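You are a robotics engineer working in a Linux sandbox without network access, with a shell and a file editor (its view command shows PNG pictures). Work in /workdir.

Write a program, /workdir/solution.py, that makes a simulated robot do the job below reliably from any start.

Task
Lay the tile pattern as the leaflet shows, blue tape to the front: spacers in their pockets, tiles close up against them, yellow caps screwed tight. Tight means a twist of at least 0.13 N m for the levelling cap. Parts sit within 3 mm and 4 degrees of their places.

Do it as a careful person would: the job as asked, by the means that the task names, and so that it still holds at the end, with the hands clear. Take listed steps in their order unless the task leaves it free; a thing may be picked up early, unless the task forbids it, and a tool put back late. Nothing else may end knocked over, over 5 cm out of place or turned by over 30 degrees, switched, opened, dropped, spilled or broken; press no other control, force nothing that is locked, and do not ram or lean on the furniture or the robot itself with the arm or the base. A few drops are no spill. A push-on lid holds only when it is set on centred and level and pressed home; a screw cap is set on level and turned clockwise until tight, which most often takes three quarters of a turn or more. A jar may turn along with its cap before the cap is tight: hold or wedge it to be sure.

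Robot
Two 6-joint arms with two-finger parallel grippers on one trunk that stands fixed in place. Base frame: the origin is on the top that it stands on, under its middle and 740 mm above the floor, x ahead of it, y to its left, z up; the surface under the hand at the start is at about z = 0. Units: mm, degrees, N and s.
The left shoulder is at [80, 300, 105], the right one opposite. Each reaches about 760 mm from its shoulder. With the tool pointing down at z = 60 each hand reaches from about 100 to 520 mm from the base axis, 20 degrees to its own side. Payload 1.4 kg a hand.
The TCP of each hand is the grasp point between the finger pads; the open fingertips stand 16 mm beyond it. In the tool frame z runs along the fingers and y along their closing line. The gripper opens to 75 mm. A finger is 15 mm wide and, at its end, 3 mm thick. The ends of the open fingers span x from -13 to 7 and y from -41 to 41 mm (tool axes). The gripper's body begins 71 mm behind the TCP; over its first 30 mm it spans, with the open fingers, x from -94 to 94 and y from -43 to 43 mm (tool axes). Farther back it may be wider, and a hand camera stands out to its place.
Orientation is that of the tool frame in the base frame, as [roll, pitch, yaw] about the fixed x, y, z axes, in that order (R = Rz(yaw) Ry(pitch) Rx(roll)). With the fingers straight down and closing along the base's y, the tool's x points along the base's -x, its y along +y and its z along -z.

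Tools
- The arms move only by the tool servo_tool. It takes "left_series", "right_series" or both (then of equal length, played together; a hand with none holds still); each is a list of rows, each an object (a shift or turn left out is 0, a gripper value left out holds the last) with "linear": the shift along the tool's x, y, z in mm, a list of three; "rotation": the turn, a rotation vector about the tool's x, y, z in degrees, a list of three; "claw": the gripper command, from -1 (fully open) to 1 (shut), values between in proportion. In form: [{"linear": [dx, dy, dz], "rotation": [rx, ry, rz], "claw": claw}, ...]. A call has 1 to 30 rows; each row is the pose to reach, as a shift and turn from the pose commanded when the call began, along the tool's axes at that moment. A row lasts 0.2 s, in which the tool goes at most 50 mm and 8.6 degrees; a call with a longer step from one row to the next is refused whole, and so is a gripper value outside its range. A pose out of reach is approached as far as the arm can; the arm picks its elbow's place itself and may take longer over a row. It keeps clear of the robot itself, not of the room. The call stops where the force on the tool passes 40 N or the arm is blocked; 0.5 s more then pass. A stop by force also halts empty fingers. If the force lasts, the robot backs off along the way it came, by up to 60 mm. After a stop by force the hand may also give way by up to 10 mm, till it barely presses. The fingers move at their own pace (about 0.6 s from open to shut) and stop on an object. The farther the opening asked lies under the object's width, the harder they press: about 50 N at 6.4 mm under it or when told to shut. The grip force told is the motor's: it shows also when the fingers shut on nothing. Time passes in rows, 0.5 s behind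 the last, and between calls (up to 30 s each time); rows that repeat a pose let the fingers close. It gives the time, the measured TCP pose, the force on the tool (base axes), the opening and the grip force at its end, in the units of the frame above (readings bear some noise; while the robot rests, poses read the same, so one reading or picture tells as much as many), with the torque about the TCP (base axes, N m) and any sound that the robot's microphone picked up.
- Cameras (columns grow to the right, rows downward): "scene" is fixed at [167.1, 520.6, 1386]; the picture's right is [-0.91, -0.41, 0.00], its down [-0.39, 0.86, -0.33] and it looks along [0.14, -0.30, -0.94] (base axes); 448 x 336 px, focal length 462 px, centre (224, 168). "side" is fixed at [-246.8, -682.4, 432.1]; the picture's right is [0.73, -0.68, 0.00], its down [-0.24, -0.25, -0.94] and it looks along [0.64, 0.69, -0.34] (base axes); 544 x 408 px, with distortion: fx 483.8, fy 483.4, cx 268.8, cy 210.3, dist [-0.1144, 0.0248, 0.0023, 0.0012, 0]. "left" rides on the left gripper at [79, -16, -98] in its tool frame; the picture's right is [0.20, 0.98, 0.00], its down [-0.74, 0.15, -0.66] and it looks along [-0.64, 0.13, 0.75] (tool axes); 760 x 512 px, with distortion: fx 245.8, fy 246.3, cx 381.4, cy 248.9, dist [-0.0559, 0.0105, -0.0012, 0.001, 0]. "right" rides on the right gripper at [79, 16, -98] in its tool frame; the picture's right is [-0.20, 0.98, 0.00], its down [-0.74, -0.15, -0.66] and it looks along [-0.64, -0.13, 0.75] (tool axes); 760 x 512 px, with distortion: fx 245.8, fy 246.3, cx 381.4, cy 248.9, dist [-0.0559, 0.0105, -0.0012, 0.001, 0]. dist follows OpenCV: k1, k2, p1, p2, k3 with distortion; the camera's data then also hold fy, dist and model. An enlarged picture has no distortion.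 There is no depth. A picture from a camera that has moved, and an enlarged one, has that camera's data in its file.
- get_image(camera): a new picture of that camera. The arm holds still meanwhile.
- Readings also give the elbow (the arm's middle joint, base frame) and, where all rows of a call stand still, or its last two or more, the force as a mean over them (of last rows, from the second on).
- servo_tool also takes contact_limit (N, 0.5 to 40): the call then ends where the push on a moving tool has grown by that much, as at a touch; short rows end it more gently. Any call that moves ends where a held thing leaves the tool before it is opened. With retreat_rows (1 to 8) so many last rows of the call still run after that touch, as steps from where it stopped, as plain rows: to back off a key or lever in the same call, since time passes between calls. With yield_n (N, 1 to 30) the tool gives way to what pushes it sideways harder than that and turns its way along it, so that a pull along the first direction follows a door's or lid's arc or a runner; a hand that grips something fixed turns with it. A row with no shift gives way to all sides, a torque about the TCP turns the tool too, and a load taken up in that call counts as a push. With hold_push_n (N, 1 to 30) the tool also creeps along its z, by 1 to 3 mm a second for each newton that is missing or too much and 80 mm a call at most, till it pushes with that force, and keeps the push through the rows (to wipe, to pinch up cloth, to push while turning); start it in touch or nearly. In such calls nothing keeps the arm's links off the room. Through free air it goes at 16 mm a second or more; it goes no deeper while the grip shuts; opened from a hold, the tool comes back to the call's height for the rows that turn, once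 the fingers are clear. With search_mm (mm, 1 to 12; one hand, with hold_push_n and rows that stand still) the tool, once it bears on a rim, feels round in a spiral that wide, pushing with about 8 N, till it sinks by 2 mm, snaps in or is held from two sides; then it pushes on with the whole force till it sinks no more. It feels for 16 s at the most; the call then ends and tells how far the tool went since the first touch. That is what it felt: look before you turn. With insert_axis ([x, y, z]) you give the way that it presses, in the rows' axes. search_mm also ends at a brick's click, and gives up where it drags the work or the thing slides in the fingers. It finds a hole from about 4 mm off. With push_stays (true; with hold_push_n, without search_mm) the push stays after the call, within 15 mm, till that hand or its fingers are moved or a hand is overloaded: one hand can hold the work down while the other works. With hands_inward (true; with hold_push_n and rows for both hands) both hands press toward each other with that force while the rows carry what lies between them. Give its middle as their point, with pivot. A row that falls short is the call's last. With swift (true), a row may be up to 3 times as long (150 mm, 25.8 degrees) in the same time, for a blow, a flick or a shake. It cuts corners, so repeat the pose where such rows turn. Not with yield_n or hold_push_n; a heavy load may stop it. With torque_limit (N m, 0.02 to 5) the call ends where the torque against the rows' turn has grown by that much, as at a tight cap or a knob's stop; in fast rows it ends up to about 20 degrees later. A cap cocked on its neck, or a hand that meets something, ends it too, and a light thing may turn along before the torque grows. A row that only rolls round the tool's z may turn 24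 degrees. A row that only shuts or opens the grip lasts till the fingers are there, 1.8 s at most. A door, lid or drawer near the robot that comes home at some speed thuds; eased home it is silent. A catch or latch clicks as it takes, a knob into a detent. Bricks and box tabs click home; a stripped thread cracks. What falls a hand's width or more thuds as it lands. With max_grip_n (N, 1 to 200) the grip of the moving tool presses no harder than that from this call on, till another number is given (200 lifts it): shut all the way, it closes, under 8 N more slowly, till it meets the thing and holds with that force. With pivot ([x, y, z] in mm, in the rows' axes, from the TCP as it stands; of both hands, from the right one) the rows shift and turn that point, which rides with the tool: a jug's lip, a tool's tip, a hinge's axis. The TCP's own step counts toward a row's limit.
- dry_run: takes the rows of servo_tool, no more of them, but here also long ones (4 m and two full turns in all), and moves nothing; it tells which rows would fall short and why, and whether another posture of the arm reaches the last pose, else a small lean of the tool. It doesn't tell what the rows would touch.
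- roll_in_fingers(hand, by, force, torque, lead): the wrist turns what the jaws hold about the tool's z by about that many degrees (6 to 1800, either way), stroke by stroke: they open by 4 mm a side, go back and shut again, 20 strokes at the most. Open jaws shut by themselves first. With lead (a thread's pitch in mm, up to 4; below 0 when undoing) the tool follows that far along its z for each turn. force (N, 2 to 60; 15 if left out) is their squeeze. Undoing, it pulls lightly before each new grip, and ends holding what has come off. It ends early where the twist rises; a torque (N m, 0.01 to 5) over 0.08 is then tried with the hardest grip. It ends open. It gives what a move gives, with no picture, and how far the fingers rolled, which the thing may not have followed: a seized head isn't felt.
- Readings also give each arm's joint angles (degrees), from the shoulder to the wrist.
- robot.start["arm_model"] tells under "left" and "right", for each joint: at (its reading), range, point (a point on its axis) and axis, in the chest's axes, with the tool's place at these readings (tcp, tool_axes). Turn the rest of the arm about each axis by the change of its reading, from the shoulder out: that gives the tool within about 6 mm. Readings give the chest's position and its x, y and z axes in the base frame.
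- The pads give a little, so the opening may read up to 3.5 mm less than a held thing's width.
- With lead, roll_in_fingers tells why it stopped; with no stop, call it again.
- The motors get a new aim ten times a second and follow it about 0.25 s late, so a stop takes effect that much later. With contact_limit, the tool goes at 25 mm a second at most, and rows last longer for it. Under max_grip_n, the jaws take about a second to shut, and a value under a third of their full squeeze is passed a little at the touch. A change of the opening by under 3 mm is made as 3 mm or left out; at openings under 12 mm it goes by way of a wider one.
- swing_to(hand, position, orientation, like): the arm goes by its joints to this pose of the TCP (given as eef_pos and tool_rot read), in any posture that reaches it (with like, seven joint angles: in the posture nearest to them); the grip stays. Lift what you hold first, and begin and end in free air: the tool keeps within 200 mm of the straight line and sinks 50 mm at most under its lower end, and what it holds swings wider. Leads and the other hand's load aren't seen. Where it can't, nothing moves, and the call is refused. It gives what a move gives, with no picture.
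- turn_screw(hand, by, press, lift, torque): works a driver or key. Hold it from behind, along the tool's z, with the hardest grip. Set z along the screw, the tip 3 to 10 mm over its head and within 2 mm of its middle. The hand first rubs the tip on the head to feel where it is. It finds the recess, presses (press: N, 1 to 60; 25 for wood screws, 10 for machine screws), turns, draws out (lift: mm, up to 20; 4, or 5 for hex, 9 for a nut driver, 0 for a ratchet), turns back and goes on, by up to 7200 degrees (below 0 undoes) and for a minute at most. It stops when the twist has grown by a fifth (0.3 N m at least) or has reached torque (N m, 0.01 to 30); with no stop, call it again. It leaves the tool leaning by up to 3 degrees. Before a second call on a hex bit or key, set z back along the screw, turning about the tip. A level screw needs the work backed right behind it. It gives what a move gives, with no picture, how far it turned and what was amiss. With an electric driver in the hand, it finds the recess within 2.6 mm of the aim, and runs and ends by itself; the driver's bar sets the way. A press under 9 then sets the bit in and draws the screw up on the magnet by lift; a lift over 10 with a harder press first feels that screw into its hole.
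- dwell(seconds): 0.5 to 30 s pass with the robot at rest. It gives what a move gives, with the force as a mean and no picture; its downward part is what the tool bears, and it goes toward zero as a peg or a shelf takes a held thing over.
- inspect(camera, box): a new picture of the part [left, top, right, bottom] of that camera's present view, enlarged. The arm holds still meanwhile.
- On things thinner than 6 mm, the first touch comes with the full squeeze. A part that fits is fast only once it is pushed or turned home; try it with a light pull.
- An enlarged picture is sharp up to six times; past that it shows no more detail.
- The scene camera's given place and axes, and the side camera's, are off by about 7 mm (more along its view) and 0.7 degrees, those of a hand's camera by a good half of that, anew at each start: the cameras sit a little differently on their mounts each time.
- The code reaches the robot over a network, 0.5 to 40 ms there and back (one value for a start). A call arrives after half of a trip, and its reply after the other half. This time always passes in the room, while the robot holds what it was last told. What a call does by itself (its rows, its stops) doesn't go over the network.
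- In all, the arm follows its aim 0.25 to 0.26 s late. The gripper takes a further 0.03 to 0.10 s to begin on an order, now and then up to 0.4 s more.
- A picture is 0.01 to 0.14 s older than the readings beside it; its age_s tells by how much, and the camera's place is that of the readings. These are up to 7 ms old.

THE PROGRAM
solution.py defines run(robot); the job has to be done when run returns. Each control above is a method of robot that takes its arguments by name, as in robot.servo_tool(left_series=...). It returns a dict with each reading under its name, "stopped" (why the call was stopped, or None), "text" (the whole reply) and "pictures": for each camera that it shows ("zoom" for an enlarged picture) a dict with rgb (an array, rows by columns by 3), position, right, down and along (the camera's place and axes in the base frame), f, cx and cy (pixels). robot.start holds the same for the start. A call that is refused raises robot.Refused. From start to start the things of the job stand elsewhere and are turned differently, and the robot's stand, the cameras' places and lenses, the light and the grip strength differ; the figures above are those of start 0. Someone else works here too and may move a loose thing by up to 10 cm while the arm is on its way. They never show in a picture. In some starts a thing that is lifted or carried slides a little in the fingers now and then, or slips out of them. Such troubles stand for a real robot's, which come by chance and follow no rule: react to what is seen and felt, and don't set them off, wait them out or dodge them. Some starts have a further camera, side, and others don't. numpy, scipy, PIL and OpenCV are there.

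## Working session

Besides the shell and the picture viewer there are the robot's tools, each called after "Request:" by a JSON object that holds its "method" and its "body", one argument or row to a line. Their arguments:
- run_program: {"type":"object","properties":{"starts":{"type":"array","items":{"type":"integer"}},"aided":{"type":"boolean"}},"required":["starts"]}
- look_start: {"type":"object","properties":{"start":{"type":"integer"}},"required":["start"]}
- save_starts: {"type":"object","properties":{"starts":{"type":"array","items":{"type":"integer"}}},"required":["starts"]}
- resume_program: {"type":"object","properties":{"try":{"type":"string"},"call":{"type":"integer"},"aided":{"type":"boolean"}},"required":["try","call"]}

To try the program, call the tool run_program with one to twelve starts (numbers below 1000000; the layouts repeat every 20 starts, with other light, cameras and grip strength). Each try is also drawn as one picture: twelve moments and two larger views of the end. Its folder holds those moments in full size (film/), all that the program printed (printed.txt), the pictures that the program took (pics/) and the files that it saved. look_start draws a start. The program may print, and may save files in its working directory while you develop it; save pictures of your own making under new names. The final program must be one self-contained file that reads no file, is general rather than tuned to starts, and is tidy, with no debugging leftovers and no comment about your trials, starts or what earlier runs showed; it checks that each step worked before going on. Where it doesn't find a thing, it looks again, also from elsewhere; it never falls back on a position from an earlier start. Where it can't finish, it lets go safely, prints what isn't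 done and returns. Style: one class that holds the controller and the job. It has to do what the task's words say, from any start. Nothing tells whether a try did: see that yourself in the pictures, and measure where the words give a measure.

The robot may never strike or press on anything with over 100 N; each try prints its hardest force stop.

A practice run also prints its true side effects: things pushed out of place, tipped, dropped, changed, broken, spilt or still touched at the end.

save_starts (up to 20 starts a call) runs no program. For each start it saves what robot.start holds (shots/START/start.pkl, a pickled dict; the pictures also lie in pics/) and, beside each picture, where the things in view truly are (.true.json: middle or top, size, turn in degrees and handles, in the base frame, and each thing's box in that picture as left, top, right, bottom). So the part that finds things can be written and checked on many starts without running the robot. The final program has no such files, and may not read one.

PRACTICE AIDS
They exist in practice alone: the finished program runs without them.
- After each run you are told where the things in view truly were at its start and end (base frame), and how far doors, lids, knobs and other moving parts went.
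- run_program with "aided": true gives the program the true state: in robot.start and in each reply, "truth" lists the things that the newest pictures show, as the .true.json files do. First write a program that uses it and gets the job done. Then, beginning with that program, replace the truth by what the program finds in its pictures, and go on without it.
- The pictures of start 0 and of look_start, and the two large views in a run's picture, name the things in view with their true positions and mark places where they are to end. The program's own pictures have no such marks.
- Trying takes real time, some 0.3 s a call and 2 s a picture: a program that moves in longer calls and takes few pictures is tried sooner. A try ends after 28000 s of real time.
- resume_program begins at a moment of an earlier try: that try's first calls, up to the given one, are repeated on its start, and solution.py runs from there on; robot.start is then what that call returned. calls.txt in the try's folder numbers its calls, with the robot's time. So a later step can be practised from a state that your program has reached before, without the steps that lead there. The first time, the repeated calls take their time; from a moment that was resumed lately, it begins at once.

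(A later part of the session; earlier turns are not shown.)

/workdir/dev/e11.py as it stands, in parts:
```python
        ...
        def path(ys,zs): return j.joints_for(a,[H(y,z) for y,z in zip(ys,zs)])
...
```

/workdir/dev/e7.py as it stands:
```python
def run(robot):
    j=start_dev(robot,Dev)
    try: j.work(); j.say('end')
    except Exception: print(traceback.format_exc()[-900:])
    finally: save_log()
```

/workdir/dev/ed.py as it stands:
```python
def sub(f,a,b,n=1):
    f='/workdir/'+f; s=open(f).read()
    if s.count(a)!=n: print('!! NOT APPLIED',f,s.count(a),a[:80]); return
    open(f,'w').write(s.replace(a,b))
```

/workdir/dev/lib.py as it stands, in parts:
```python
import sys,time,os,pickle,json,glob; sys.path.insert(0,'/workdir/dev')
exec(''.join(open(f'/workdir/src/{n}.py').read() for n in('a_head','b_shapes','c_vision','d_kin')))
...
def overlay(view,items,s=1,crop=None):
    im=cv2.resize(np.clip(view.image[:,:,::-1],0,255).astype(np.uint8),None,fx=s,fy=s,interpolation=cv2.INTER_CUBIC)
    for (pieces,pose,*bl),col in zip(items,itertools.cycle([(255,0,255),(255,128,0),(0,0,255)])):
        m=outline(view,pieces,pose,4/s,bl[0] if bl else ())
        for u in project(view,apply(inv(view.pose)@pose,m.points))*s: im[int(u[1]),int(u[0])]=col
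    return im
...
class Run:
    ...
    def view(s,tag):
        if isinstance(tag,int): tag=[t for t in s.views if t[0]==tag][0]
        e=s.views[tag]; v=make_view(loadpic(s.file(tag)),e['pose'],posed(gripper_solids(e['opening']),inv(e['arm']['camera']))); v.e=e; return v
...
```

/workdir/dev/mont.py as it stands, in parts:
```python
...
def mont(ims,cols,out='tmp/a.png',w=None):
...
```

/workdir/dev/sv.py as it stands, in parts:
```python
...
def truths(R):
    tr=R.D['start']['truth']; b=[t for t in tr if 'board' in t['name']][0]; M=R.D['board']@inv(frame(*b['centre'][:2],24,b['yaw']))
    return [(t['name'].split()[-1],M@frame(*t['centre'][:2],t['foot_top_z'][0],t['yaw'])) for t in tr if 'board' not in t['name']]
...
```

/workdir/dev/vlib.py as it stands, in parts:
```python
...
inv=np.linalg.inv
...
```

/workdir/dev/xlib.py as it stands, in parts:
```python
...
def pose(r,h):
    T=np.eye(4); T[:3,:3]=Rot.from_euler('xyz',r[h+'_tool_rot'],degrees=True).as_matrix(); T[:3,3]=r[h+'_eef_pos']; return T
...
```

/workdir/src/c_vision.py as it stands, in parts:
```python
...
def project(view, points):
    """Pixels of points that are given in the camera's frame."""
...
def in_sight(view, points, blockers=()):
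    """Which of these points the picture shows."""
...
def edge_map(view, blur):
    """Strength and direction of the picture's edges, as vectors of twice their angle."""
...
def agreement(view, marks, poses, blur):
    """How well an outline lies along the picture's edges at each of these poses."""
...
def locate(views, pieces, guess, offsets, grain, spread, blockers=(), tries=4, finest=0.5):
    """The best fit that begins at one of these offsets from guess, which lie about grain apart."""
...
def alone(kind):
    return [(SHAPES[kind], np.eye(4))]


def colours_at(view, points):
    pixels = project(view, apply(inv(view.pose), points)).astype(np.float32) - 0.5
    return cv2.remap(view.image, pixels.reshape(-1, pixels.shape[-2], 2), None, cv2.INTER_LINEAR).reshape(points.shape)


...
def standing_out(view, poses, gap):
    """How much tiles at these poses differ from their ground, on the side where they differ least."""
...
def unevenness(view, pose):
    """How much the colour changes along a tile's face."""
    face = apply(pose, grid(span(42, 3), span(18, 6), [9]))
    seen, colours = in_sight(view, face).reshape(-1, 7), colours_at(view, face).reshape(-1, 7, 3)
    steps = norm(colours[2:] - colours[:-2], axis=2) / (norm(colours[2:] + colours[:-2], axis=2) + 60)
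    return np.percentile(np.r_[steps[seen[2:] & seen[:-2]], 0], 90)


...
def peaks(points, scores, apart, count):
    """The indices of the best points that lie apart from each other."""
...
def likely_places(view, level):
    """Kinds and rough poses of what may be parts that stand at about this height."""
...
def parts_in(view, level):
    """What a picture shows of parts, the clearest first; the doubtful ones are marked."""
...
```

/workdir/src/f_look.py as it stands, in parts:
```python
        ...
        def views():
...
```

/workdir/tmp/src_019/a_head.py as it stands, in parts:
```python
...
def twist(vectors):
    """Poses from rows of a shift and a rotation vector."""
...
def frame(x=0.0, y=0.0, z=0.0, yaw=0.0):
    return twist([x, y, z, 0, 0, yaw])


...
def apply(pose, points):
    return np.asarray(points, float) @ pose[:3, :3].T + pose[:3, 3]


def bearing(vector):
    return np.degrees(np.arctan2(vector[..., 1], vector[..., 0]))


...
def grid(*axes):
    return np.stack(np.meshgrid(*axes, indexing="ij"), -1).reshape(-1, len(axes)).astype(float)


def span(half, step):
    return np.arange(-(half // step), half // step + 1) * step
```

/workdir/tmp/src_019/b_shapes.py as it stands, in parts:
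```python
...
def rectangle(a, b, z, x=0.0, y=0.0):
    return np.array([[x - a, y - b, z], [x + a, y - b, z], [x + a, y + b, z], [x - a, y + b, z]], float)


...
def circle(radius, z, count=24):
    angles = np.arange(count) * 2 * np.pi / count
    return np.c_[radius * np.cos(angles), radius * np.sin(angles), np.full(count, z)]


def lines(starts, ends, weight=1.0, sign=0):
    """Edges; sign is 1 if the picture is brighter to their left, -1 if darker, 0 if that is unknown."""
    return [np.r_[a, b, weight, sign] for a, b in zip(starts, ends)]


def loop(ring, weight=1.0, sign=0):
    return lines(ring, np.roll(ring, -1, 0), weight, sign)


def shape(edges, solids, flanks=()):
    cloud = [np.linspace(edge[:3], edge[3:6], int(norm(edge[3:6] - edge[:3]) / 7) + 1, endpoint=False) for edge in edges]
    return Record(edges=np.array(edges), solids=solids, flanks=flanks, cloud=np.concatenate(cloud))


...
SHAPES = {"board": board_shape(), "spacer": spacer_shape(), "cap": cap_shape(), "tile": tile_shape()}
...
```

View /workdir/tmp/a.png

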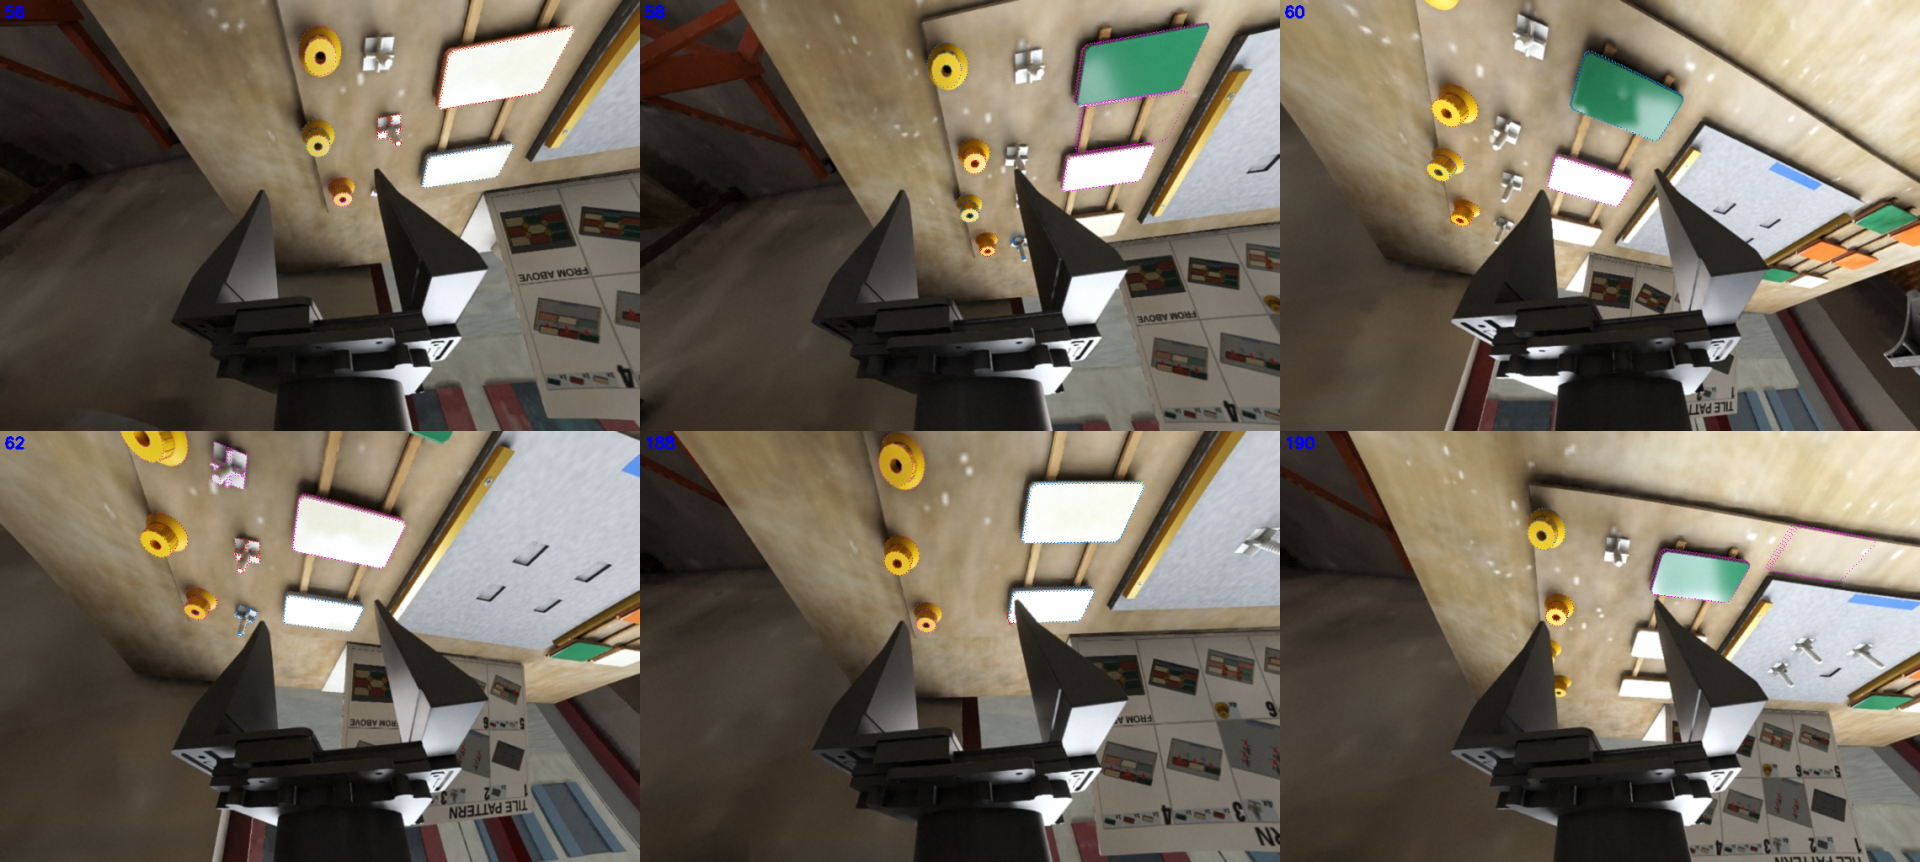

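```bash
cd /workdir; cat > dev/sv5.py <<'E'
import sys; sys.path.insert(0,'/workdir/dev')
from lib import *
r=Run(sys.argv[1]); ims=[]
for n in [int(x) for x in sys.argv[2:]]:
    v=r.view(n); L=likely_places(v,v.e['board'][2,3]-12)
    print(n,[tuple(g[:2,3].round().astype(int).tolist()) for k,g in L if k=='spacer'])
    for k,g in L:
        if k!='spacer': continue
        offsets = grid(span(12, 2), span(12, 2), span(8, 8), [0], [0], span(44,8))
        fit = locate([v], alone(k), g, offsets, 2, [12, 12, 8, 1.5, 1.5, 45], tries=2, finest=1)
        print('    ',g[:2,3].round(), fit and (fit.pose[:3,3].round(), round(fit.quality,2), round(fit.seen)))
E
python3 dev/sv5.py 019_start103 56 58 60 190; cat dev/sv2.py | head -40
```

```text
56 [(277, -536), (292, -509), (481, -173), (472, -95), (310, -275), (367, -176), (505, -251), (367, -95), (418, -239), (340, -92)]
     [ 277. -536.] (array([ 289., -551.,   23.]), np.float64(0.13), 97)
     [ 292. -509.] (array([ 297., -500.,   10.]), np.float64(0.19), 101)
     [ 481. -173.] (array([ 470., -169.,   14.]), np.float64(0.21), 61)
     [472. -95.] (array([459., -96.,  13.]), np.float64(0.24), 60)
     [ 310. -275.] (array([ 323., -261.,   18.]), np.float64(0.15), 99)
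     [ 367. -176.] (array([ 358., -172.,   18.]), np.float64(0.24), 92)
     [ 505. -251.] (array([ 502., -241.,   17.]), np.float64(0.67), 13)
     [367. -95.] (array([356., -91.,  20.]), np.float64(0.22), 114)
     [ 418. -239.] (array([ 409., -233.,   18.]), np.float64(0.65), 71)
     [340. -92.] (array([342., -91.,  15.]), np.float64(0.2), 112)
58 [(261, -41), (231, -515), (222, -545), (264, -176), (234, -86), (366, -176), (375, -104), (213, -293), (162, -509), (468, -242)]
     [261. -41.] (array([265., -36.,  15.]), np.float64(0.32), 105)
     [ 231. -515.] (array([ 222., -518.,   18.]), np.float64(0.19), 88)
     [ 222. -545.] (array([ 222., -555.,   21.]), np.float64(0.22), 93)
     [ 264. -176.] (array([ 252., -173.,   19.]), np.float64(0.28), 92)
     [234. -86.] (array([246., -72.,  20.]), np.float64(0.27), 126)
     [ 366. -176.] (array([ 361., -172.,   17.]), np.float64(0.22), 62)
     [ 375. -104.] (array([ 363., -110.,   12.]), np.float64(0.14), 64)
     [ 213. -293.] (array([ 215., -303.,   19.]), np.float64(0.28), 98)
     [ 162. -509.] (array([ 153., -501.,   15.]), np.float64(0.24), 34)
     [ 468. -242.] (array([ 480., -240.,   25.]), np.float64(0.52), 26)
60 [(465, -150), (378, -30), (465, -120), (459, -90), (267, -39), (402, -21), (264, -99), (321, -33), (255, 72), (369, -174)]
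     [ 465. -150.] (array([ 456., -146.,   12.]), np.float64(0.39), 45)
     [378. -30.] (array([376., -31.,  17.]), np.float64(0.45), 24)
     [ 465. -120.] (array([ 454., -109.,   13.]), np.float64(0.32), 41)
     [459. -90.] (array([456., -97.,  17.]), np.float64(0.3), 41)
     [267. -39.] (array([265., -32.,  16.]), np.float64(0.34), 67)
     [402. -21.] (array([403., -22.,  17.]), np.float64(0.27), 41)
     [264. -99.] (array([252., -88.,  17.]), np.float64(0.28), 76)
     [321. -33.] (array([322., -33.,  19.]), np.float64(0.29), 43)
     [255.  72.] (array([261.,  82.,  23.]), np.float64(0.34), 55)
     [ 369. -174.] (array([ 364., -174.,   17.]), np.float64(0.29), 60)
190 [(356, -170), (389, -146), (266, -41), (203, -500), (173, -278), (263, -173), (344, -83), (173, -230), (275, -110), (215, -8)]
     [ 356. -170.] (array([ 348., -176.,   13.]), np.float64(0.26), 53)
     [ 389. -146.] (array([ 390., -139.,   19.]), np.float64(0.21), 23)
     [266. -41.] (array([265., -43.,  17.]), np.float64(0.32), 64)
     [ 203. -500.] (array([ 203., -496.,   15.]), np.float64(0.12), 109)
     [ 173. -278.] (array([ 173., -279.,   19.]), np.float64(0.12), 84)
     [ 263. -173.] (array([ 256., -172.,   15.]), np.float64(0.26), 68)
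     [344. -83.] (array([350., -93.,  16.]), np.float64(0.39), 15)
     [ 173. -230.] (array([ 174., -229.,   18.]), np.float64(0.1), 95)
     [ 275. -110.] (array([ 273., -113.,   14.]), np.float64(0.16), 65)
     [215.  -8.] (array([209.,  -9.,  16.]), np.float64(0.19), 81)
from sv import *
O=pickle.load(open('tmp/sv1.pkl','rb'))+pickle.load(open('tmp/sv9.pkl','rb'))
col={}
for s in(1,3,5,7,9,13,15):
    T=[P for k,P in truths(Run(f'008_start{s}')) if k=='tile']; T.sort(key=lambda P:P[1,3]); 
    col[s]=[(P,c) for i,cs in enumerate(('GCC','GRG','RRC')) for P,c in zip(sorted(T[3*i:3*i+3],key=lambda P:P[0,3]),cs)]
k='tile'
A=[o for o in O if o['kind']==k and o['out']>.035]
good=[o for o in A if o['d']<12 and abs(o['dyaw'])<8]; bad=[o for o in A if not(o['d']<12 and abs(o['dyaw'])<8)]
print(len(good),len(bad),np.percentile([o['q'] for o in good],[0,5,25,50]))
for o in sorted(bad,key=lambda o:-o['q'])[:14]: print('  bad',o['s'],o['t'],'q%.2f sh%.2f n%d d%.0f z%.0f dyaw%.0f'%(o['q'],o['shown'],o['seen'],o['d'],o['z'],o['dyaw']),o['pose'][:2,3].round(),'%.3f'%o['out'])
for c in 'GRC':
    H=np.array([o['hues'] for o in good if min(col[o['s']],key=lambda x:norm(x[0][:2,3]-o['pose'][:2,3]))[1]==c]); print(c,np.percentile(H[:,0],[0,50,90,95,100]).round(3),np.percentile(H[:,1],[0,5,10,50,100]).round(3))
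for s in col: print(s,[len({o['t'] for o in good if o['s']==s and norm(o['pose'][:2,3]-P[:2,3])<12}) for P,c in col[s]])
for o in O:
    if o['kind']=='tile' and o['out']<=.035 and o['d']<8 and abs(o['dyaw'])<3 and o['shown']>.9: print('rejected',o['s'],o['t'],'q%.2f d%.0f out%.3f'%(o['q'],o['d'],o['out']),o['pose'][:2,3].round(),'%.3f'%o['out'])
print(np.percentile([o['out'] for o in good],[0,5,10,25,50]))
```

```bash
cd /workdir; cat dev/sv.py; for d in runs/*/; do if [ -f $d/log.pkl ]; then echo -n "$d $(grep -c survey $d/notes.txt 2>/dev/null) | "; fi; done; du -sh runs
```

```text
from lib import *
def truths(R):
    tr=R.D['start']['truth']; b=[t for t in tr if 'board' in t['name']][0]; M=R.D['board']@inv(frame(*b['centre'][:2],24,b['yaw']))
    return [(t['name'].split()[-1],M@frame(*t['centre'][:2],t['foot_top_z'][0],t['yaw'])) for t in tr if 'board' not in t['name']]
if __name__=='__main__':
  out=[]
  for s in map(int,sys.argv[1:]):
    R=Run(f'008_start{s}'); T=truths(R)
    for t,e in R.views.items():
        if e['note']!='survey': continue
        v=R.view(t); t0=time.time(); F=parts_in(v,R.D['board'][2,3]-12); dt=time.time()-t0
        for f in F:
            d=[(norm(f.pose[:2,3]-P[:2,3]),P) for k,P in T if k==f.kind]; d,P=min(d,key=lambda x:x[0])
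            out.append(dict(s=s,t=t[0],kind=f.kind,d=d,dz=f.pose[2,3]-P[2,3],dyaw=wrap(yaw_of(f.pose)-yaw_of(P),180 if f.kind=='tile' else 90),q=f.quality,shown=f.shown,seen=f.seen,hues=f.hues,out=f.out,pose=f.pose,dist=norm(f.pose[:3,3]-v.pose[:3,3]),z=f.pose[2,3]-R.D['board'][2,3]+12))
        miss=[(k,P[:2,3].round(),int(norm(P[:3,3]-v.pose[:3,3]))) for k,P in T if norm(P[:3,3]-v.pose[:3,3])<330 and in_sight(v,apply(P,SHAPES[k].edges[:,:3])).mean()>.9 and not any(f.kind==k and norm(f.pose[:2,3]-P[:2,3])<14 for f in F)]
        print(s,t,len(F),'%.1fs'%dt,'missed',miss)
  pickle.dump(out,open('tmp/sv%s.pkl'%sys.argv[1],'wb'))
runs/004_start0/  | runs/005_start0/  | runs/005_start22/  | runs/007_start0/  | runs/008_start1/  | runs/008_start11/  | runs/008_start13/  | runs/008_start15/  | runs/008_start3/  | runs/008_start5/  | runs/008_start7/  | runs/008_start9/  | runs/011_start5/  | runs/012_start11/ 12 | runs/012_start3/ 9 | runs/012_start5/ 9 | runs/012_start9/ 9 | runs/013_start11/ 12 | runs/013_start3/ 17 | runs/013_start5/ 8 | runs/013_start9/ 10 | runs/015_start0/ 2 | runs/015_start11/ 2 | runs/015_start5/ 2 | runs/016_start11/ 2 | runs/016_start5/ 2 | runs/017_start5/ 0 | runs/018_start5/ 0 | runs/019_start100/ 16 | runs/019_start101/ 13 | runs/019_start103/ 67 | runs/019_start109/ 43 | runs/019_start111/ 13 | 1.8G	runs
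```

```bash
cd /workdir; cat > dev/mkset.py <<'E'
# builds tmp/svset.pkl: survey views with the parts known at that time (from the run's first snapshot, or truth)
from lib import *
from sv import truths
S=[]
for d in sorted(glob.glob('/workdir/runs/008_*')+glob.glob('/workdir/runs/013_*')+glob.glob('/workdir/runs/019_*')+sum([glob.glob('/workdir/runs/'+a) for a in sys.argv[1:]],[])):
    R=Run(d); name=os.path.basename(d)
    if '008' in name: T=truths(R); ns=[t[0] for t,e in R.views.items() if e['note']=='survey']
    else:
        first=min([e['n'] for e in R.log if e['kind']=='note' and e['text'].startswith('bring')]+[1e9])
        ns=[e['n'] for e in R.log if e['kind']=='note' and e['text'].startswith('survey') and e['n']<=first][:20]
        T=[]
        for n in sorted(R.D['snaps']):
            for p in pickle.loads(R.D['snaps'][n])['parts']:
                on=(np.abs(inv(R.D['board'])@p.pose[:,3])[:2]<[168,115]).all()
                if not on and not any(k==p.kind and norm(P[:2,3]-p.pose[:2,3])<25 for k,P in T): T.append((p.kind,p.pose))
    print(name,len(ns),[sum(k==x for k,P in T) for x in ('spacer','cap','tile')])
    for n in ns:
        v=R.view(n); v.image=v.image.astype(np.float16); S.append(Record(run=name,n=n,view=v,level=v.e['board'][2,3]-12,truth=T)); del v.e
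pickle.dump(S,open('/workdir/tmp/svset.pkl','wb')); print(len(S))
E
cd dev; python3 mkset.py; ls -la ../tmp/svset.pkl
```

```text
008_start1 8 [4, 2, 9]
008_start11 7 [4, 2, 9]
008_start13 6 [4, 2, 9]
008_start15 8 [4, 2, 9]
008_start3 8 [4, 2, 9]
008_start5 8 [4, 2, 9]
008_start7 8 [4, 2, 9]
008_start9 8 [4, 2, 9]
013_start11 11 [4, 4, 9]
013_start3 17 [4, 4, 11]
013_start5 8 [4, 4, 9]
013_start9 9 [5, 4, 11]
019_start100 12 [5, 4, 9]
019_start101 13 [4, 4, 9]
019_start103 20 [4, 4, 9]
019_start109 20 [4, 4, 9]
019_start111 12 [5, 4, 9]
183
-rw-r--r-- 1 agent agent 427681821 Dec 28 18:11 ../tmp/svset.pkl
```

```bash
cd /workdir; cat > dev/sp1.py <<'E'
from lib import *
S=pickle.load(open('/workdir/tmp/svset.pkl','rb'))
def scores(view,level):
    xs = span(270, 3)
    points = grid(xs, xs, [level + 12]) + [*view.pose[:2, 3], 0]
    seen = in_sight(view, points) & (norm(points - view.pose[:3, 3], axis=1) < 340)
    plan = colours_at(view, points.reshape(len(xs), len(xs), 3))
    red, green, blue = plan.transpose(2, 0, 1)
    pale = cv2.blur(blue - 0.5 * red, (6, 6))
    around = np.sort([np.roll(pale, step, (0, 1)) for step in circle(10, 0, 8)[:, :2].round().astype(int)], axis=0)[-3]
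    white = ((pale - around) / (cv2.blur(green, (15, 15)) + 20) - 0.06).ravel()
    out={'white':(points,white*seen)}
    # generic outline scan
    mids=points[seen]-[0,0,12]
    def marks_of(edges,n):
        e=np.array(edges); st=e[:,3:6]-e[:,:3]; sh=(np.arange(n)[:,None,None]+.5)/n
        return Record(points=(e[:,:3]+sh*st).reshape(-1,3),weights=np.ones(n*len(e)),ways=np.tile(st/norm(st,axis=1)[:,None],(n,1)))
    t=time.process_time()
    sq=marks_of(loop(rectangle(12,12,3.9)),4)
    stem=marks_of(lines([[0,-3.95,13],[0,3.95,13]],[[0,-3.95,37],[0,3.95,37]]),4)
    yaws=np.arange(0,90,15)
    P=twist(np.c_[np.repeat(mids,len(yaws),0),np.tile(grid([0],[0],yaws),(len(mids),1))])
    Q=twist(np.c_[mids,0*mids[:,:2],bearing(mids-view.pose[:3,3])])
    for blur in (1.5,2.2):
        a=agreement(view,sq,P,blur).reshape(-1,len(yaws)).max(1); b=agreement(view,stem,Q,blur)
        out['sq%.1f'%blur]=(mids,a); out['both%.1f'%blur]=(mids,a+.5*b); out['prod%.1f'%blur]=(mids,a*(np.maximum(b,0)+.15))
    # busyness
    sm=cv2.GaussianBlur(view.image,(0,0),.7); gx,gy=cv2.Sobel(sm,-1,1,0)/8,cv2.Sobel(sm,-1,0,1)/8; e=(gx*gx+gy*gy).sum(2); st=e/(e+40)
    grey=1-(view.image.max(2)-view.image.min(2))/(view.image.max(2)+20)
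    px=project(view,apply(inv(view.pose),points)).astype(np.float32).reshape(len(xs),len(xs),2)-.5
    R=lambda im:cv2.remap(cv2.GaussianBlur(im,(0,0),1.5),px,None,cv2.INTER_LINEAR)
    s=cv2.blur(R(st),(8,8)); o=norm(cv2.blur(R(edge_map(view,0.5)),(8,8)),axis=2)
    out['busy']=(points,(s-o).ravel()*seen)
    g=cv2.blur(R(st*np.clip(grey*3-1.8,0,1).astype(np.float32)),(8,8))
    out['greybusy']=(points,((s-o)*g).ravel()*seen)
    out['gb*sq']=(mids,((s-o)*g).ravel()[seen]*np.maximum(out['both1.5'][1],0))
    return out
ranks={}
for s in S[int(sys.argv[1])::2]:
    v=s.view; v.image=v.image.astype(np.float32)
    T=[P for k,P in s.truth if k=='spacer' and norm(P[:3,3]-v.pose[:3,3])<300 and in_sight(v,apply(P,SHAPES[k].cloud)).mean()>.9]
    if not T or s.run in('013_start9','019_start100','019_start111') and 0: continue
    for name,(pts,sc) in scores(v,s.level).items():
        pk=peaks(pts,sc,25,30)
        for P in T:
            # compare along the line of sight
            d=[norm(pts[i,:2]-P[:2,3]) for i in pk]; ranks.setdefault(name,[]).append((s.run,s.n,next((i for i,x in enumerate(d) if x<15),99),norm(P[:3,3]-v.pose[:3,3])))
    v.image=None; v.maps={}
pickle.dump(ranks,open('/workdir/tmp/rk%s.pkl'%sys.argv[1],'wb'))
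E
cd dev; export OMP_NUM_THREADS=1; time (python3 sp1.py 0 & python3 sp1.py 1; wait); cat > rk.py <<'E'
import pickle,numpy as np
A,B=[pickle.load(open(f'/workdir/tmp/rk{i}.pkl','rb')) for i in (0,1)]
for k in A:
    R=A[k]+B[k]; r=np.array([x[2] for x in R]); print('%-9s'%k,len(r),[(n,round((r<n).mean(),2)) for n in (4,6,10,15,30)],' '.join('%s:%.1f'%(run[-3:],np.mean([x[2]<8 for x in R if x[0]==run])) for run in sorted({x[0] for x in R})))
E
python3 rk.py
```

```text
white     176 [(4, np.float64(0.31)), (6, np.float64(0.51)), (10, np.float64(0.81)), (15, np.float64(0.9)), (30, np.float64(0.92))] rt1:1.0 t11:0.5 t13:1.0 t15:1.0 rt3:1.0 rt5:1.0 rt7:0.6 rt9:0.7 t11:0.6 rt3:0.8 rt5:0.9 rt9:0.5 100:0.7 101:0.8 103:0.2 109:0.8 111:0.3
sq1.5     176 [(4, np.float64(0.32)), (6, np.float64(0.41)), (10, np.float64(0.52)), (15, np.float64(0.66)), (30, np.float64(0.91))] rt1:1.0 t11:0.2 t13:0.6 t15:0.5 rt3:0.7 rt5:0.7 rt7:0.9 rt9:0.6 t11:0.4 rt3:0.4 rt5:0.4 rt9:0.5 100:0.4 101:0.4 103:0.2 109:0.4 111:0.2
both1.5   176 [(4, np.float64(0.68)), (6, np.float64(0.76)), (10, np.float64(0.83)), (15, np.float64(0.91)), (30, np.float64(0.94))] rt1:1.0 t11:0.6 t13:1.0 t15:0.8 rt3:0.7 rt5:1.0 rt7:1.0 rt9:0.9 t11:0.6 rt3:0.5 rt5:0.7 rt9:0.7 100:0.7 101:0.9 103:0.9 109:1.0 111:0.5
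prod1.5   176 [(4, np.float64(0.72)), (6, np.float64(0.81)), (10, np.float64(0.89)), (15, np.float64(0.91)), (30, np.float64(0.94))] rt1:1.0 t11:0.8 t13:1.0 t15:1.0 rt3:0.9 rt5:1.0 rt7:1.0 rt9:1.0 t11:0.8 rt3:0.6 rt5:0.9 rt9:0.7 100:0.8 101:1.0 103:1.0 109:1.0 111:0.5
sq2.2     176 [(4, np.float64(0.23)), (6, np.float64(0.29)), (10, np.float64(0.4)), (15, np.float64(0.52)), (30, np.float64(0.86))] rt1:0.8 t11:0.2 t13:0.6 t15:0.2 rt3:0.1 rt5:0.6 rt7:0.8 rt9:0.5 t11:0.4 rt3:0.2 rt5:0.3 rt9:0.3 100:0.3 101:0.3 103:0.1 109:0.2 111:0.1
both2.2   176 [(4, np.float64(0.56)), (6, np.float64(0.66)), (10, np.float64(0.76)), (15, np.float64(0.85)), (30, np.float64(0.92))] rt1:1.0 t11:0.5 t13:1.0 t15:0.7 rt3:0.7 rt5:0.7 rt7:0.9 rt9:0.8 t11:0.6 rt3:0.5 rt5:0.7 rt9:0.6 100:0.6 101:0.9 103:0.8 109:0.9 111:0.3
prod2.2   176 [(4, np.float64(0.6)), (6, np.float64(0.74)), (10, np.float64(0.83)), (15, np.float64(0.84)), (30, np.float64(0.89))] rt1:0.9 t11:0.5 t13:1.0 t15:1.0 rt3:0.9 rt5:0.9 rt7:1.0 rt9:0.9 t11:0.9 rt3:0.6 rt5:0.9 rt9:0.6 100:0.7 101:0.9 103:1.0 109:0.8 111:0.3
busy      176 [(4, np.float64(0.78)), (6, np.float64(0.86)), (10, np.float64(0.92)), (15, np.float64(0.93)), (30, np.float64(0.94))] rt1:0.9 t11:1.0 t13:1.0 t15:1.0 rt3:1.0 rt5:1.0 rt7:0.9 rt9:1.0 t11:1.0 rt3:1.0 rt5:1.0 rt9:0.6 100:0.8 101:1.0 103:1.0 109:1.0 111:0.7
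greybusy  176 [(4, np.float64(0.93)), (6, np.float64(0.93)), (10, np.float64(0.93)), (15, np.float64(0.93)), (30, np.float64(0.93))] rt1:1.0 t11:1.0 t13:1.0 t15:1.0 rt3:1.0 rt5:1.0 rt7:1.0 rt9:1.0 t11:1.0 rt3:1.0 rt5:1.0 rt9:0.6 100:0.8 101:1.0 103:1.0 109:1.0 111:0.7
gb*sq     176 [(4, np.float64(0.94)), (6, np.float64(0.94)), (10, np.float64(0.94)), (15, np.float64(0.94)), (30, np.float64(0.95))] rt1:1.0 t11:1.0 t13:1.0 t15:1.0 rt3:1.0 rt5:1.0 rt7:1.0 rt9:1.0 t11:1.0 rt3:1.0 rt5:1.0 rt9:0.7 100:0.8 101:1.0 103:1.0 109:1.0 111:0.7
real	0m22.109s
user	0m39.927s
sys	0m1.773s
```

```bash
cd /workdir; cp -r src tmp/src_pre020; cat > tmp/e.py <<'E'
import sys; sys.path.insert(0,'dev')
from ed import sub
sub('src/c_vision.py','''def colours_at(view, points):
    pixels = project(view, apply(inv(view.pose), points)).astype(np.float32) - 0.5
    return cv2.remap(view.image, pixels.reshape(-1, pixels.shape[-2], 2), None, cv2.INTER_LINEAR).reshape(points.shape)
''','''def colours_at(view, points, layers=None):
    """The picture's colours at these points, or the values of three other layers of its size."""
    pixels = project(view, apply(inv(view.pose), points)).astype(np.float32).reshape(-1, points.shape[-2], 2) - 0.5
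    return cv2.remap(view.image if layers is None else layers, pixels, None, cv2.INTER_LINEAR).reshape(points.shape)
''')
sub('src/c_vision.py','''    plan = colours_at(view, points.reshape(len(xs), len(xs), 3))
    red, green, blue = plan.transpose(2, 0, 1)
    yellow = cv2.blur(((green - 2.2 * blue > 0.08 * red) & (green > 0.55 * red)).astype(np.float32), (11, 11)) - 0.3
    pale = cv2.blur(blue - 0.5 * red, (6, 6))
    around = np.sort([np.roll(pale, step, (0, 1)) for step in circle(10, 0, 8)[:, :2].round().astype(int)], axis=0)[-3]
    white = (pale - around) / (cv2.blur(green, (15, 15)) + 20) - 0.06
    places = [("cap", frame(*points[i, :2], level)) for i in peaks(points, yellow.ravel() * seen, 30, 8)]
    places += [("spacer", frame(*points[i, :2], level)) for i in peaks(points, white.ravel() * seen, 25, 10)]
''','''    plan = points.reshape(len(xs), len(xs), 3)
    red, green, blue = colours_at(view, plan).transpose(2, 0, 1)
    yellow = cv2.blur(((green - 2.2 * blue > 0.08 * red) & (green > 0.55 * red)).astype(np.float32), (11, 11)) - 0.3
    edges = edge_map(view, 0.5)
    layers = cv2.GaussianBlur(np.dstack([edges, norm(edges, axis=2)]), (0, 0), 1.5)
    dense = cv2.blur(colours_at(view, plan, layers), (8, 8))
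    colouring = np.ptp([red, green, blue], axis=0) / (np.max([red, green, blue], axis=0) + 20)
    grey_corners = (dense[..., 2] - norm(dense[..., :2], axis=2)) * cv2.blur(np.clip(1.2 - 3 * colouring, 0.05, 1), (8, 8))
    places = [("cap", frame(*points[i, :2], level)) for i in peaks(points, yellow.ravel() * seen, 30, 8)]
    places += [("spacer", frame(*points[i, :2], level)) for i in peaks(points, grey_corners.ravel() * seen, 25, 8)]
''')
E
python3 tmp/e.py; cat > dev/sp2.py <<'E'
from lib import *
S=pickle.load(open('/workdir/tmp/svset.pkl','rb')); out=[]
for s in S[int(sys.argv[1])::2]:
    v=s.view; v.image=v.image.astype(np.float32); t=time.process_time()
    F=parts_in(v,s.level); L=likely_places(v,s.level)
    for k,P in s.truth:
        if norm(P[:3,3]-v.pose[:3,3])<300 and in_sight(v,apply(P,SHAPES[k].cloud)).mean()>.9:
            m=[f for f in F if f.kind==k and norm(f.pose[:2,3]-P[:2,3])<15]; c=[norm(g[:2,3]-P[:2,3])<17 for kk,g in L if kk==k]
            out.append(('true',s.run,s.n,k,P[:2,3].round(),2 if any(f.sure for f in m) else 1 if m else 0,c.index(True) if any(c) else 99))
    for f in F:
        if not any(f.kind==k and norm(f.pose[:2,3]-P[:2,3])<15 for k,P in s.truth) and not(f.kind=='cap' and '008' in s.run): out.append(('false',s.run,s.n,f.kind,f.pose[:3,3].round(),f.sure,f.clarity))
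    v.image=None; v.maps={}
pickle.dump(out,open('/workdir/tmp/rk%s.pkl'%sys.argv[1],'wb'))
E
cat > dev/rk2.py <<'E'
import pickle,numpy as np
O=sum([pickle.load(open(f'/workdir/tmp/rk{i}.pkl','rb')) for i in (0,1)],[])
for k in('spacer','cap','tile'):
    T=[o for o in O if o[0]=='true' and o[3]==k]; print(k,len(T),'sure/hint/none',[sum(o[5]==x for o in T) for x in (2,1,0)],'ranks',np.bincount([min(o[6],11) for o in T]))
    print('   missed',' '.join('%s:%d(%d,%d)r%d%s'%(o[1][:3]+o[1][9:],o[2],*o[4],o[6],'?'*o[5]) for o in sorted(T,key=lambda o:o[1:3]) if o[5]<2))
    F=[o for o in O if o[0]=='false' and o[3]==k]; print('   false',len(F),'sure:',' '.join('%s:%d(%d,%d,%d)%.1f'%(o[1][:3]+o[1][9:],o[2],*o[4],o[6]) for o in sorted(F,key=lambda o:o[1:3]) if o[5]))
E
cd dev; export OMP_NUM_THREADS=1; time (python3 sp2.py 0 & python3 sp2.py 1; wait); python3 rk2.py
```

```text
spacer 176 sure/hint/none [164, 0, 12] ranks [69 62 27  6  1  0  0  0  0  0  0 11]
   missed 0133:53(497,-231)r4 0139:48(381,-434)r99 0139:50(381,-434)r99 0139:52(381,-434)r99 019100:56(330,-344)r99 019100:58(330,-344)r99 019100:60(330,-344)r99 019100:62(330,-344)r99 019111:56(311,-287)r99 019111:58(311,-287)r99 019111:60(311,-287)r99 019111:62(311,-287)r99
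   false 20 sure: 
cap 133 sure/hint/none [133, 0, 0] ranks [52 50 27  4]
   missed 
   false 0 sure: 
tile 317 sure/hint/none [282, 28, 7] ranks [133  96  50  18   7   2   3   2   0   2   0   4]
   missed 0081:47(370,-317)r1? 00811:23(431,465)r2? 00815:47(277,-158)r1 0083:21(252,374)r0? 0083:21(250,504)r3? 0083:23(462,377)r2? 0085:26(263,294)r0? 0085:28(263,294)r9? 0085:52(266,-216)r1? 0087:28(477,424)r1? 0087:52(265,-215)r1? 01311:22(426,472)r2 01311:58(426,472)r0? 01311:62(321,472)r2 0133:22(406,521)r7? 0133:22(406,382)r99? 0133:24(406,521)r3? 0133:66(406,521)r99 0133:66(406,382)r4 0133:70(406,382)r99? 0139:22(356,176)r3? 0139:28(356,176)r9 0139:28(253,183)r5? 0139:57(356,176)r3? 019100:62(477,-205)r1? 019101:60(259,-318)r0? 019103:22(455,508)r0? 019103:32(355,376)r1? 019103:77(350,509)r1? 019109:28(206,329)r7? 019109:30(307,330)r4? 019109:65(206,329)r3? 019109:73(206,329)r6? 019109:75(307,330)r5? 019109:75(206,329)r99
   false 144 sure: 
real	3m35.675s
user	6m58.223s
sys	0m5.290s
```

```bash
cd /workdir; cat > dev/sp3.py <<'E'
from lib import *
ims=[]
for a in sys.argv[1:]:
    run,n,x,y=a.split(':'); r=Run(run); v=r.view(int(n)); lv=v.e['board'][2,3]-12
    F=[f for f in parts_in(v,lv) if f.kind=='tile' and norm(f.pose[:2,3]-[int(x),int(y)])<30]
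    for f in F: print(a,f.pose[:3,3].round(),f.sure,'cl %.1f'%f.clarity,'shown %.2f'%in_sight(v,apply(f.pose,SHAPES['tile'].cloud)).mean(),'rough %.3f out %.3f'%(unevenness(v,f.pose),standing_out(v,f.pose[None],4)[0]),f.hues)
    im=overlay(v,[(alone('tile'),f.pose) for f in F[:1]]); c=project(v,apply(inv(v.pose),[[int(x),int(y),lv+12]]))[0].astype(int); c=np.clip(c,[160,110],[600,402])
    im=im[c[1]-110:c[1]+110,c[0]-160:c[0]+160].copy(); cv2.putText(im,a[4:],(5,15),0,.45,(255,0,0),1); ims.append(im)
mont(ims,4,w=480)
E
cd dev; python3 sp3.py 019_start109:28:206:329 019_start109:30:307:330 019_start109:65:206:329 019_start109:75:206:329 019_start103:22:455:508 019_start103:32:355:376 019_start103:77:350:509 013_start3:22:406:382 013_start3:66:406:382 013_start9:28:356:176 013_start11:22:426:472 013_start11:62:321:472
```

```text
019_start109:28:206:329 [202. 330.  26.] False cl 3.0 shown 1.00 rough 0.046 out 0.023 [0.04 0.16]
019_start109:30:307:330 [308. 328.  27.] False cl 3.0 shown 1.00 rough 0.026 out 0.025 [0.   0.03]
019_start109:65:206:329 [207. 331.  21.] False cl 2.6 shown 1.00 rough 0.058 out 0.035 [0.02 0.12]
019_start103:22:455:508 [459. 502.  26.] False cl 2.1 shown 1.00 rough 0.006 out 0.148 [0.   0.01]
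019_start103:32:355:376 [359. 371.  20.] False cl 2.4 shown 1.00 rough 0.088 out 0.069 [0.12 0.27]
019_start103:77:350:509 [352. 509.  26.] False cl 2.2 shown 1.00 rough 0.054 out 0.069 [0.   0.19]
013_start3:22:406:382 [407. 364.  24.] False cl 2.1 shown 1.00 rough 0.138 out 0.034 [0.04 0.09]
013_start3:22:406:382 [407. 390.  24.] False cl 2.1 shown 1.00 rough 0.134 out 0.009 [0.04 0.1 ]
```

View /workdir/tmp/a.png

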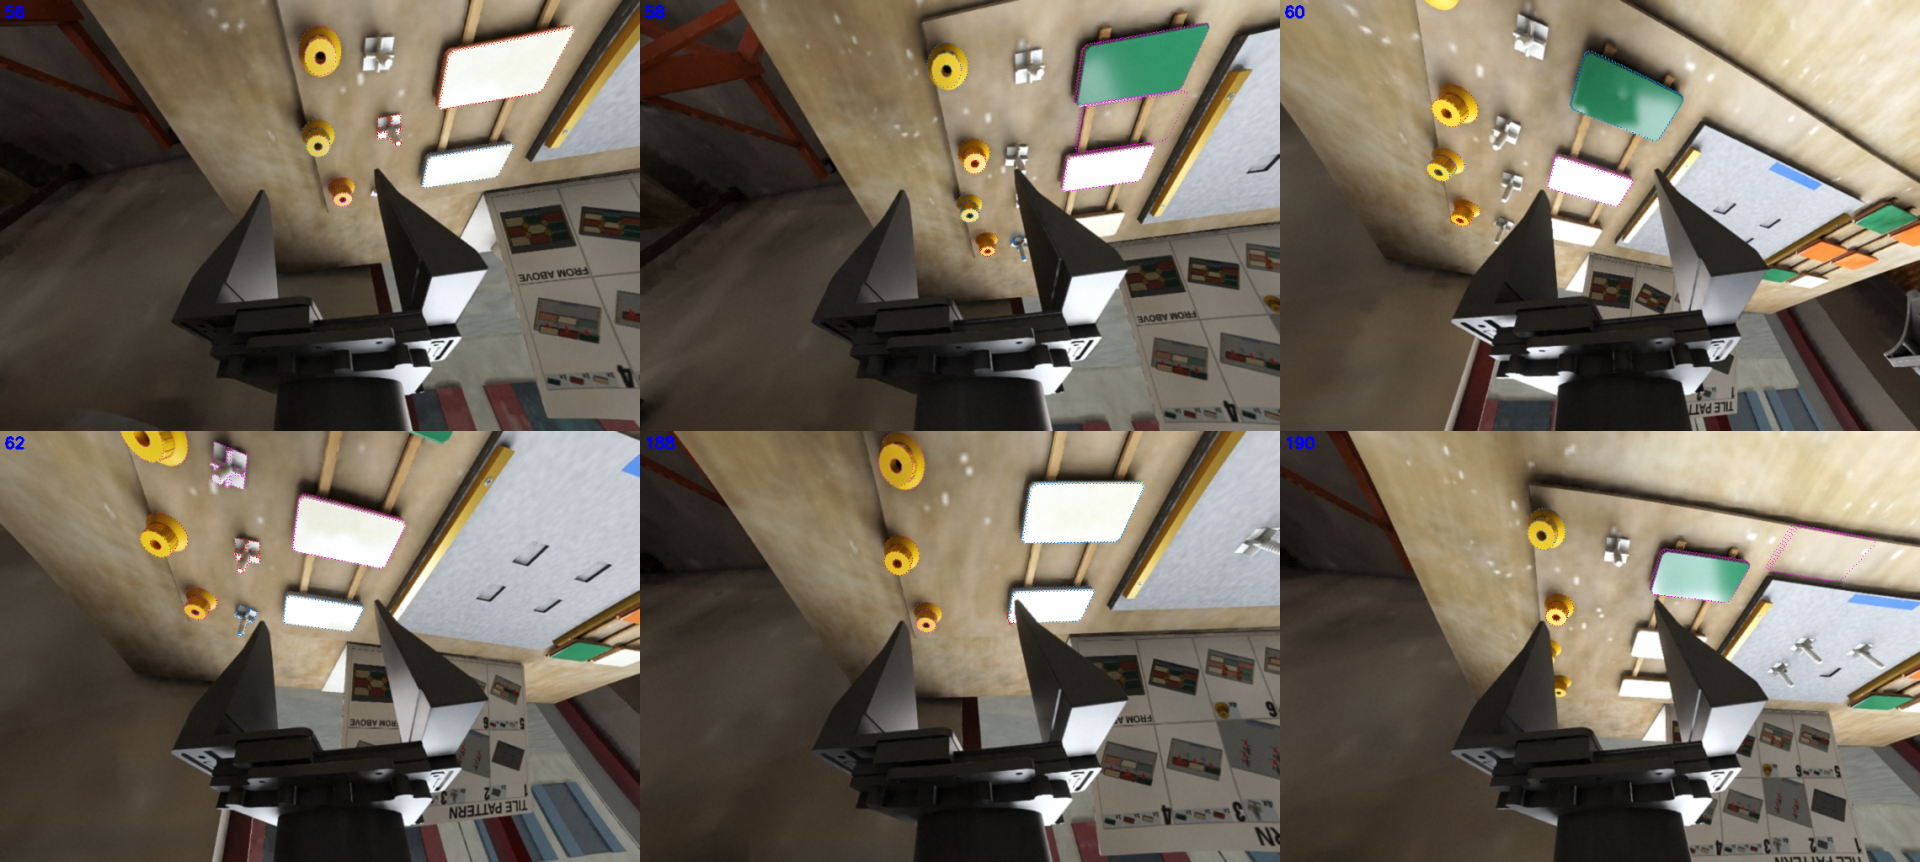

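```bash
cd /workdir; python3 dev/sp3.py 019_start109:28:206:329 019_start109:30:307:330 019_start109:65:206:329 019_start109:75:206:329 019_start103:22:455:508 019_start103:32:355:376 019_start103:77:350:509 013_start3:22:406:382 013_start3:66:406:382 013_start9:28:356:176 013_start11:22:426:472 013_start11:62:321:472 >/dev/null
```

```text
(no output)
```

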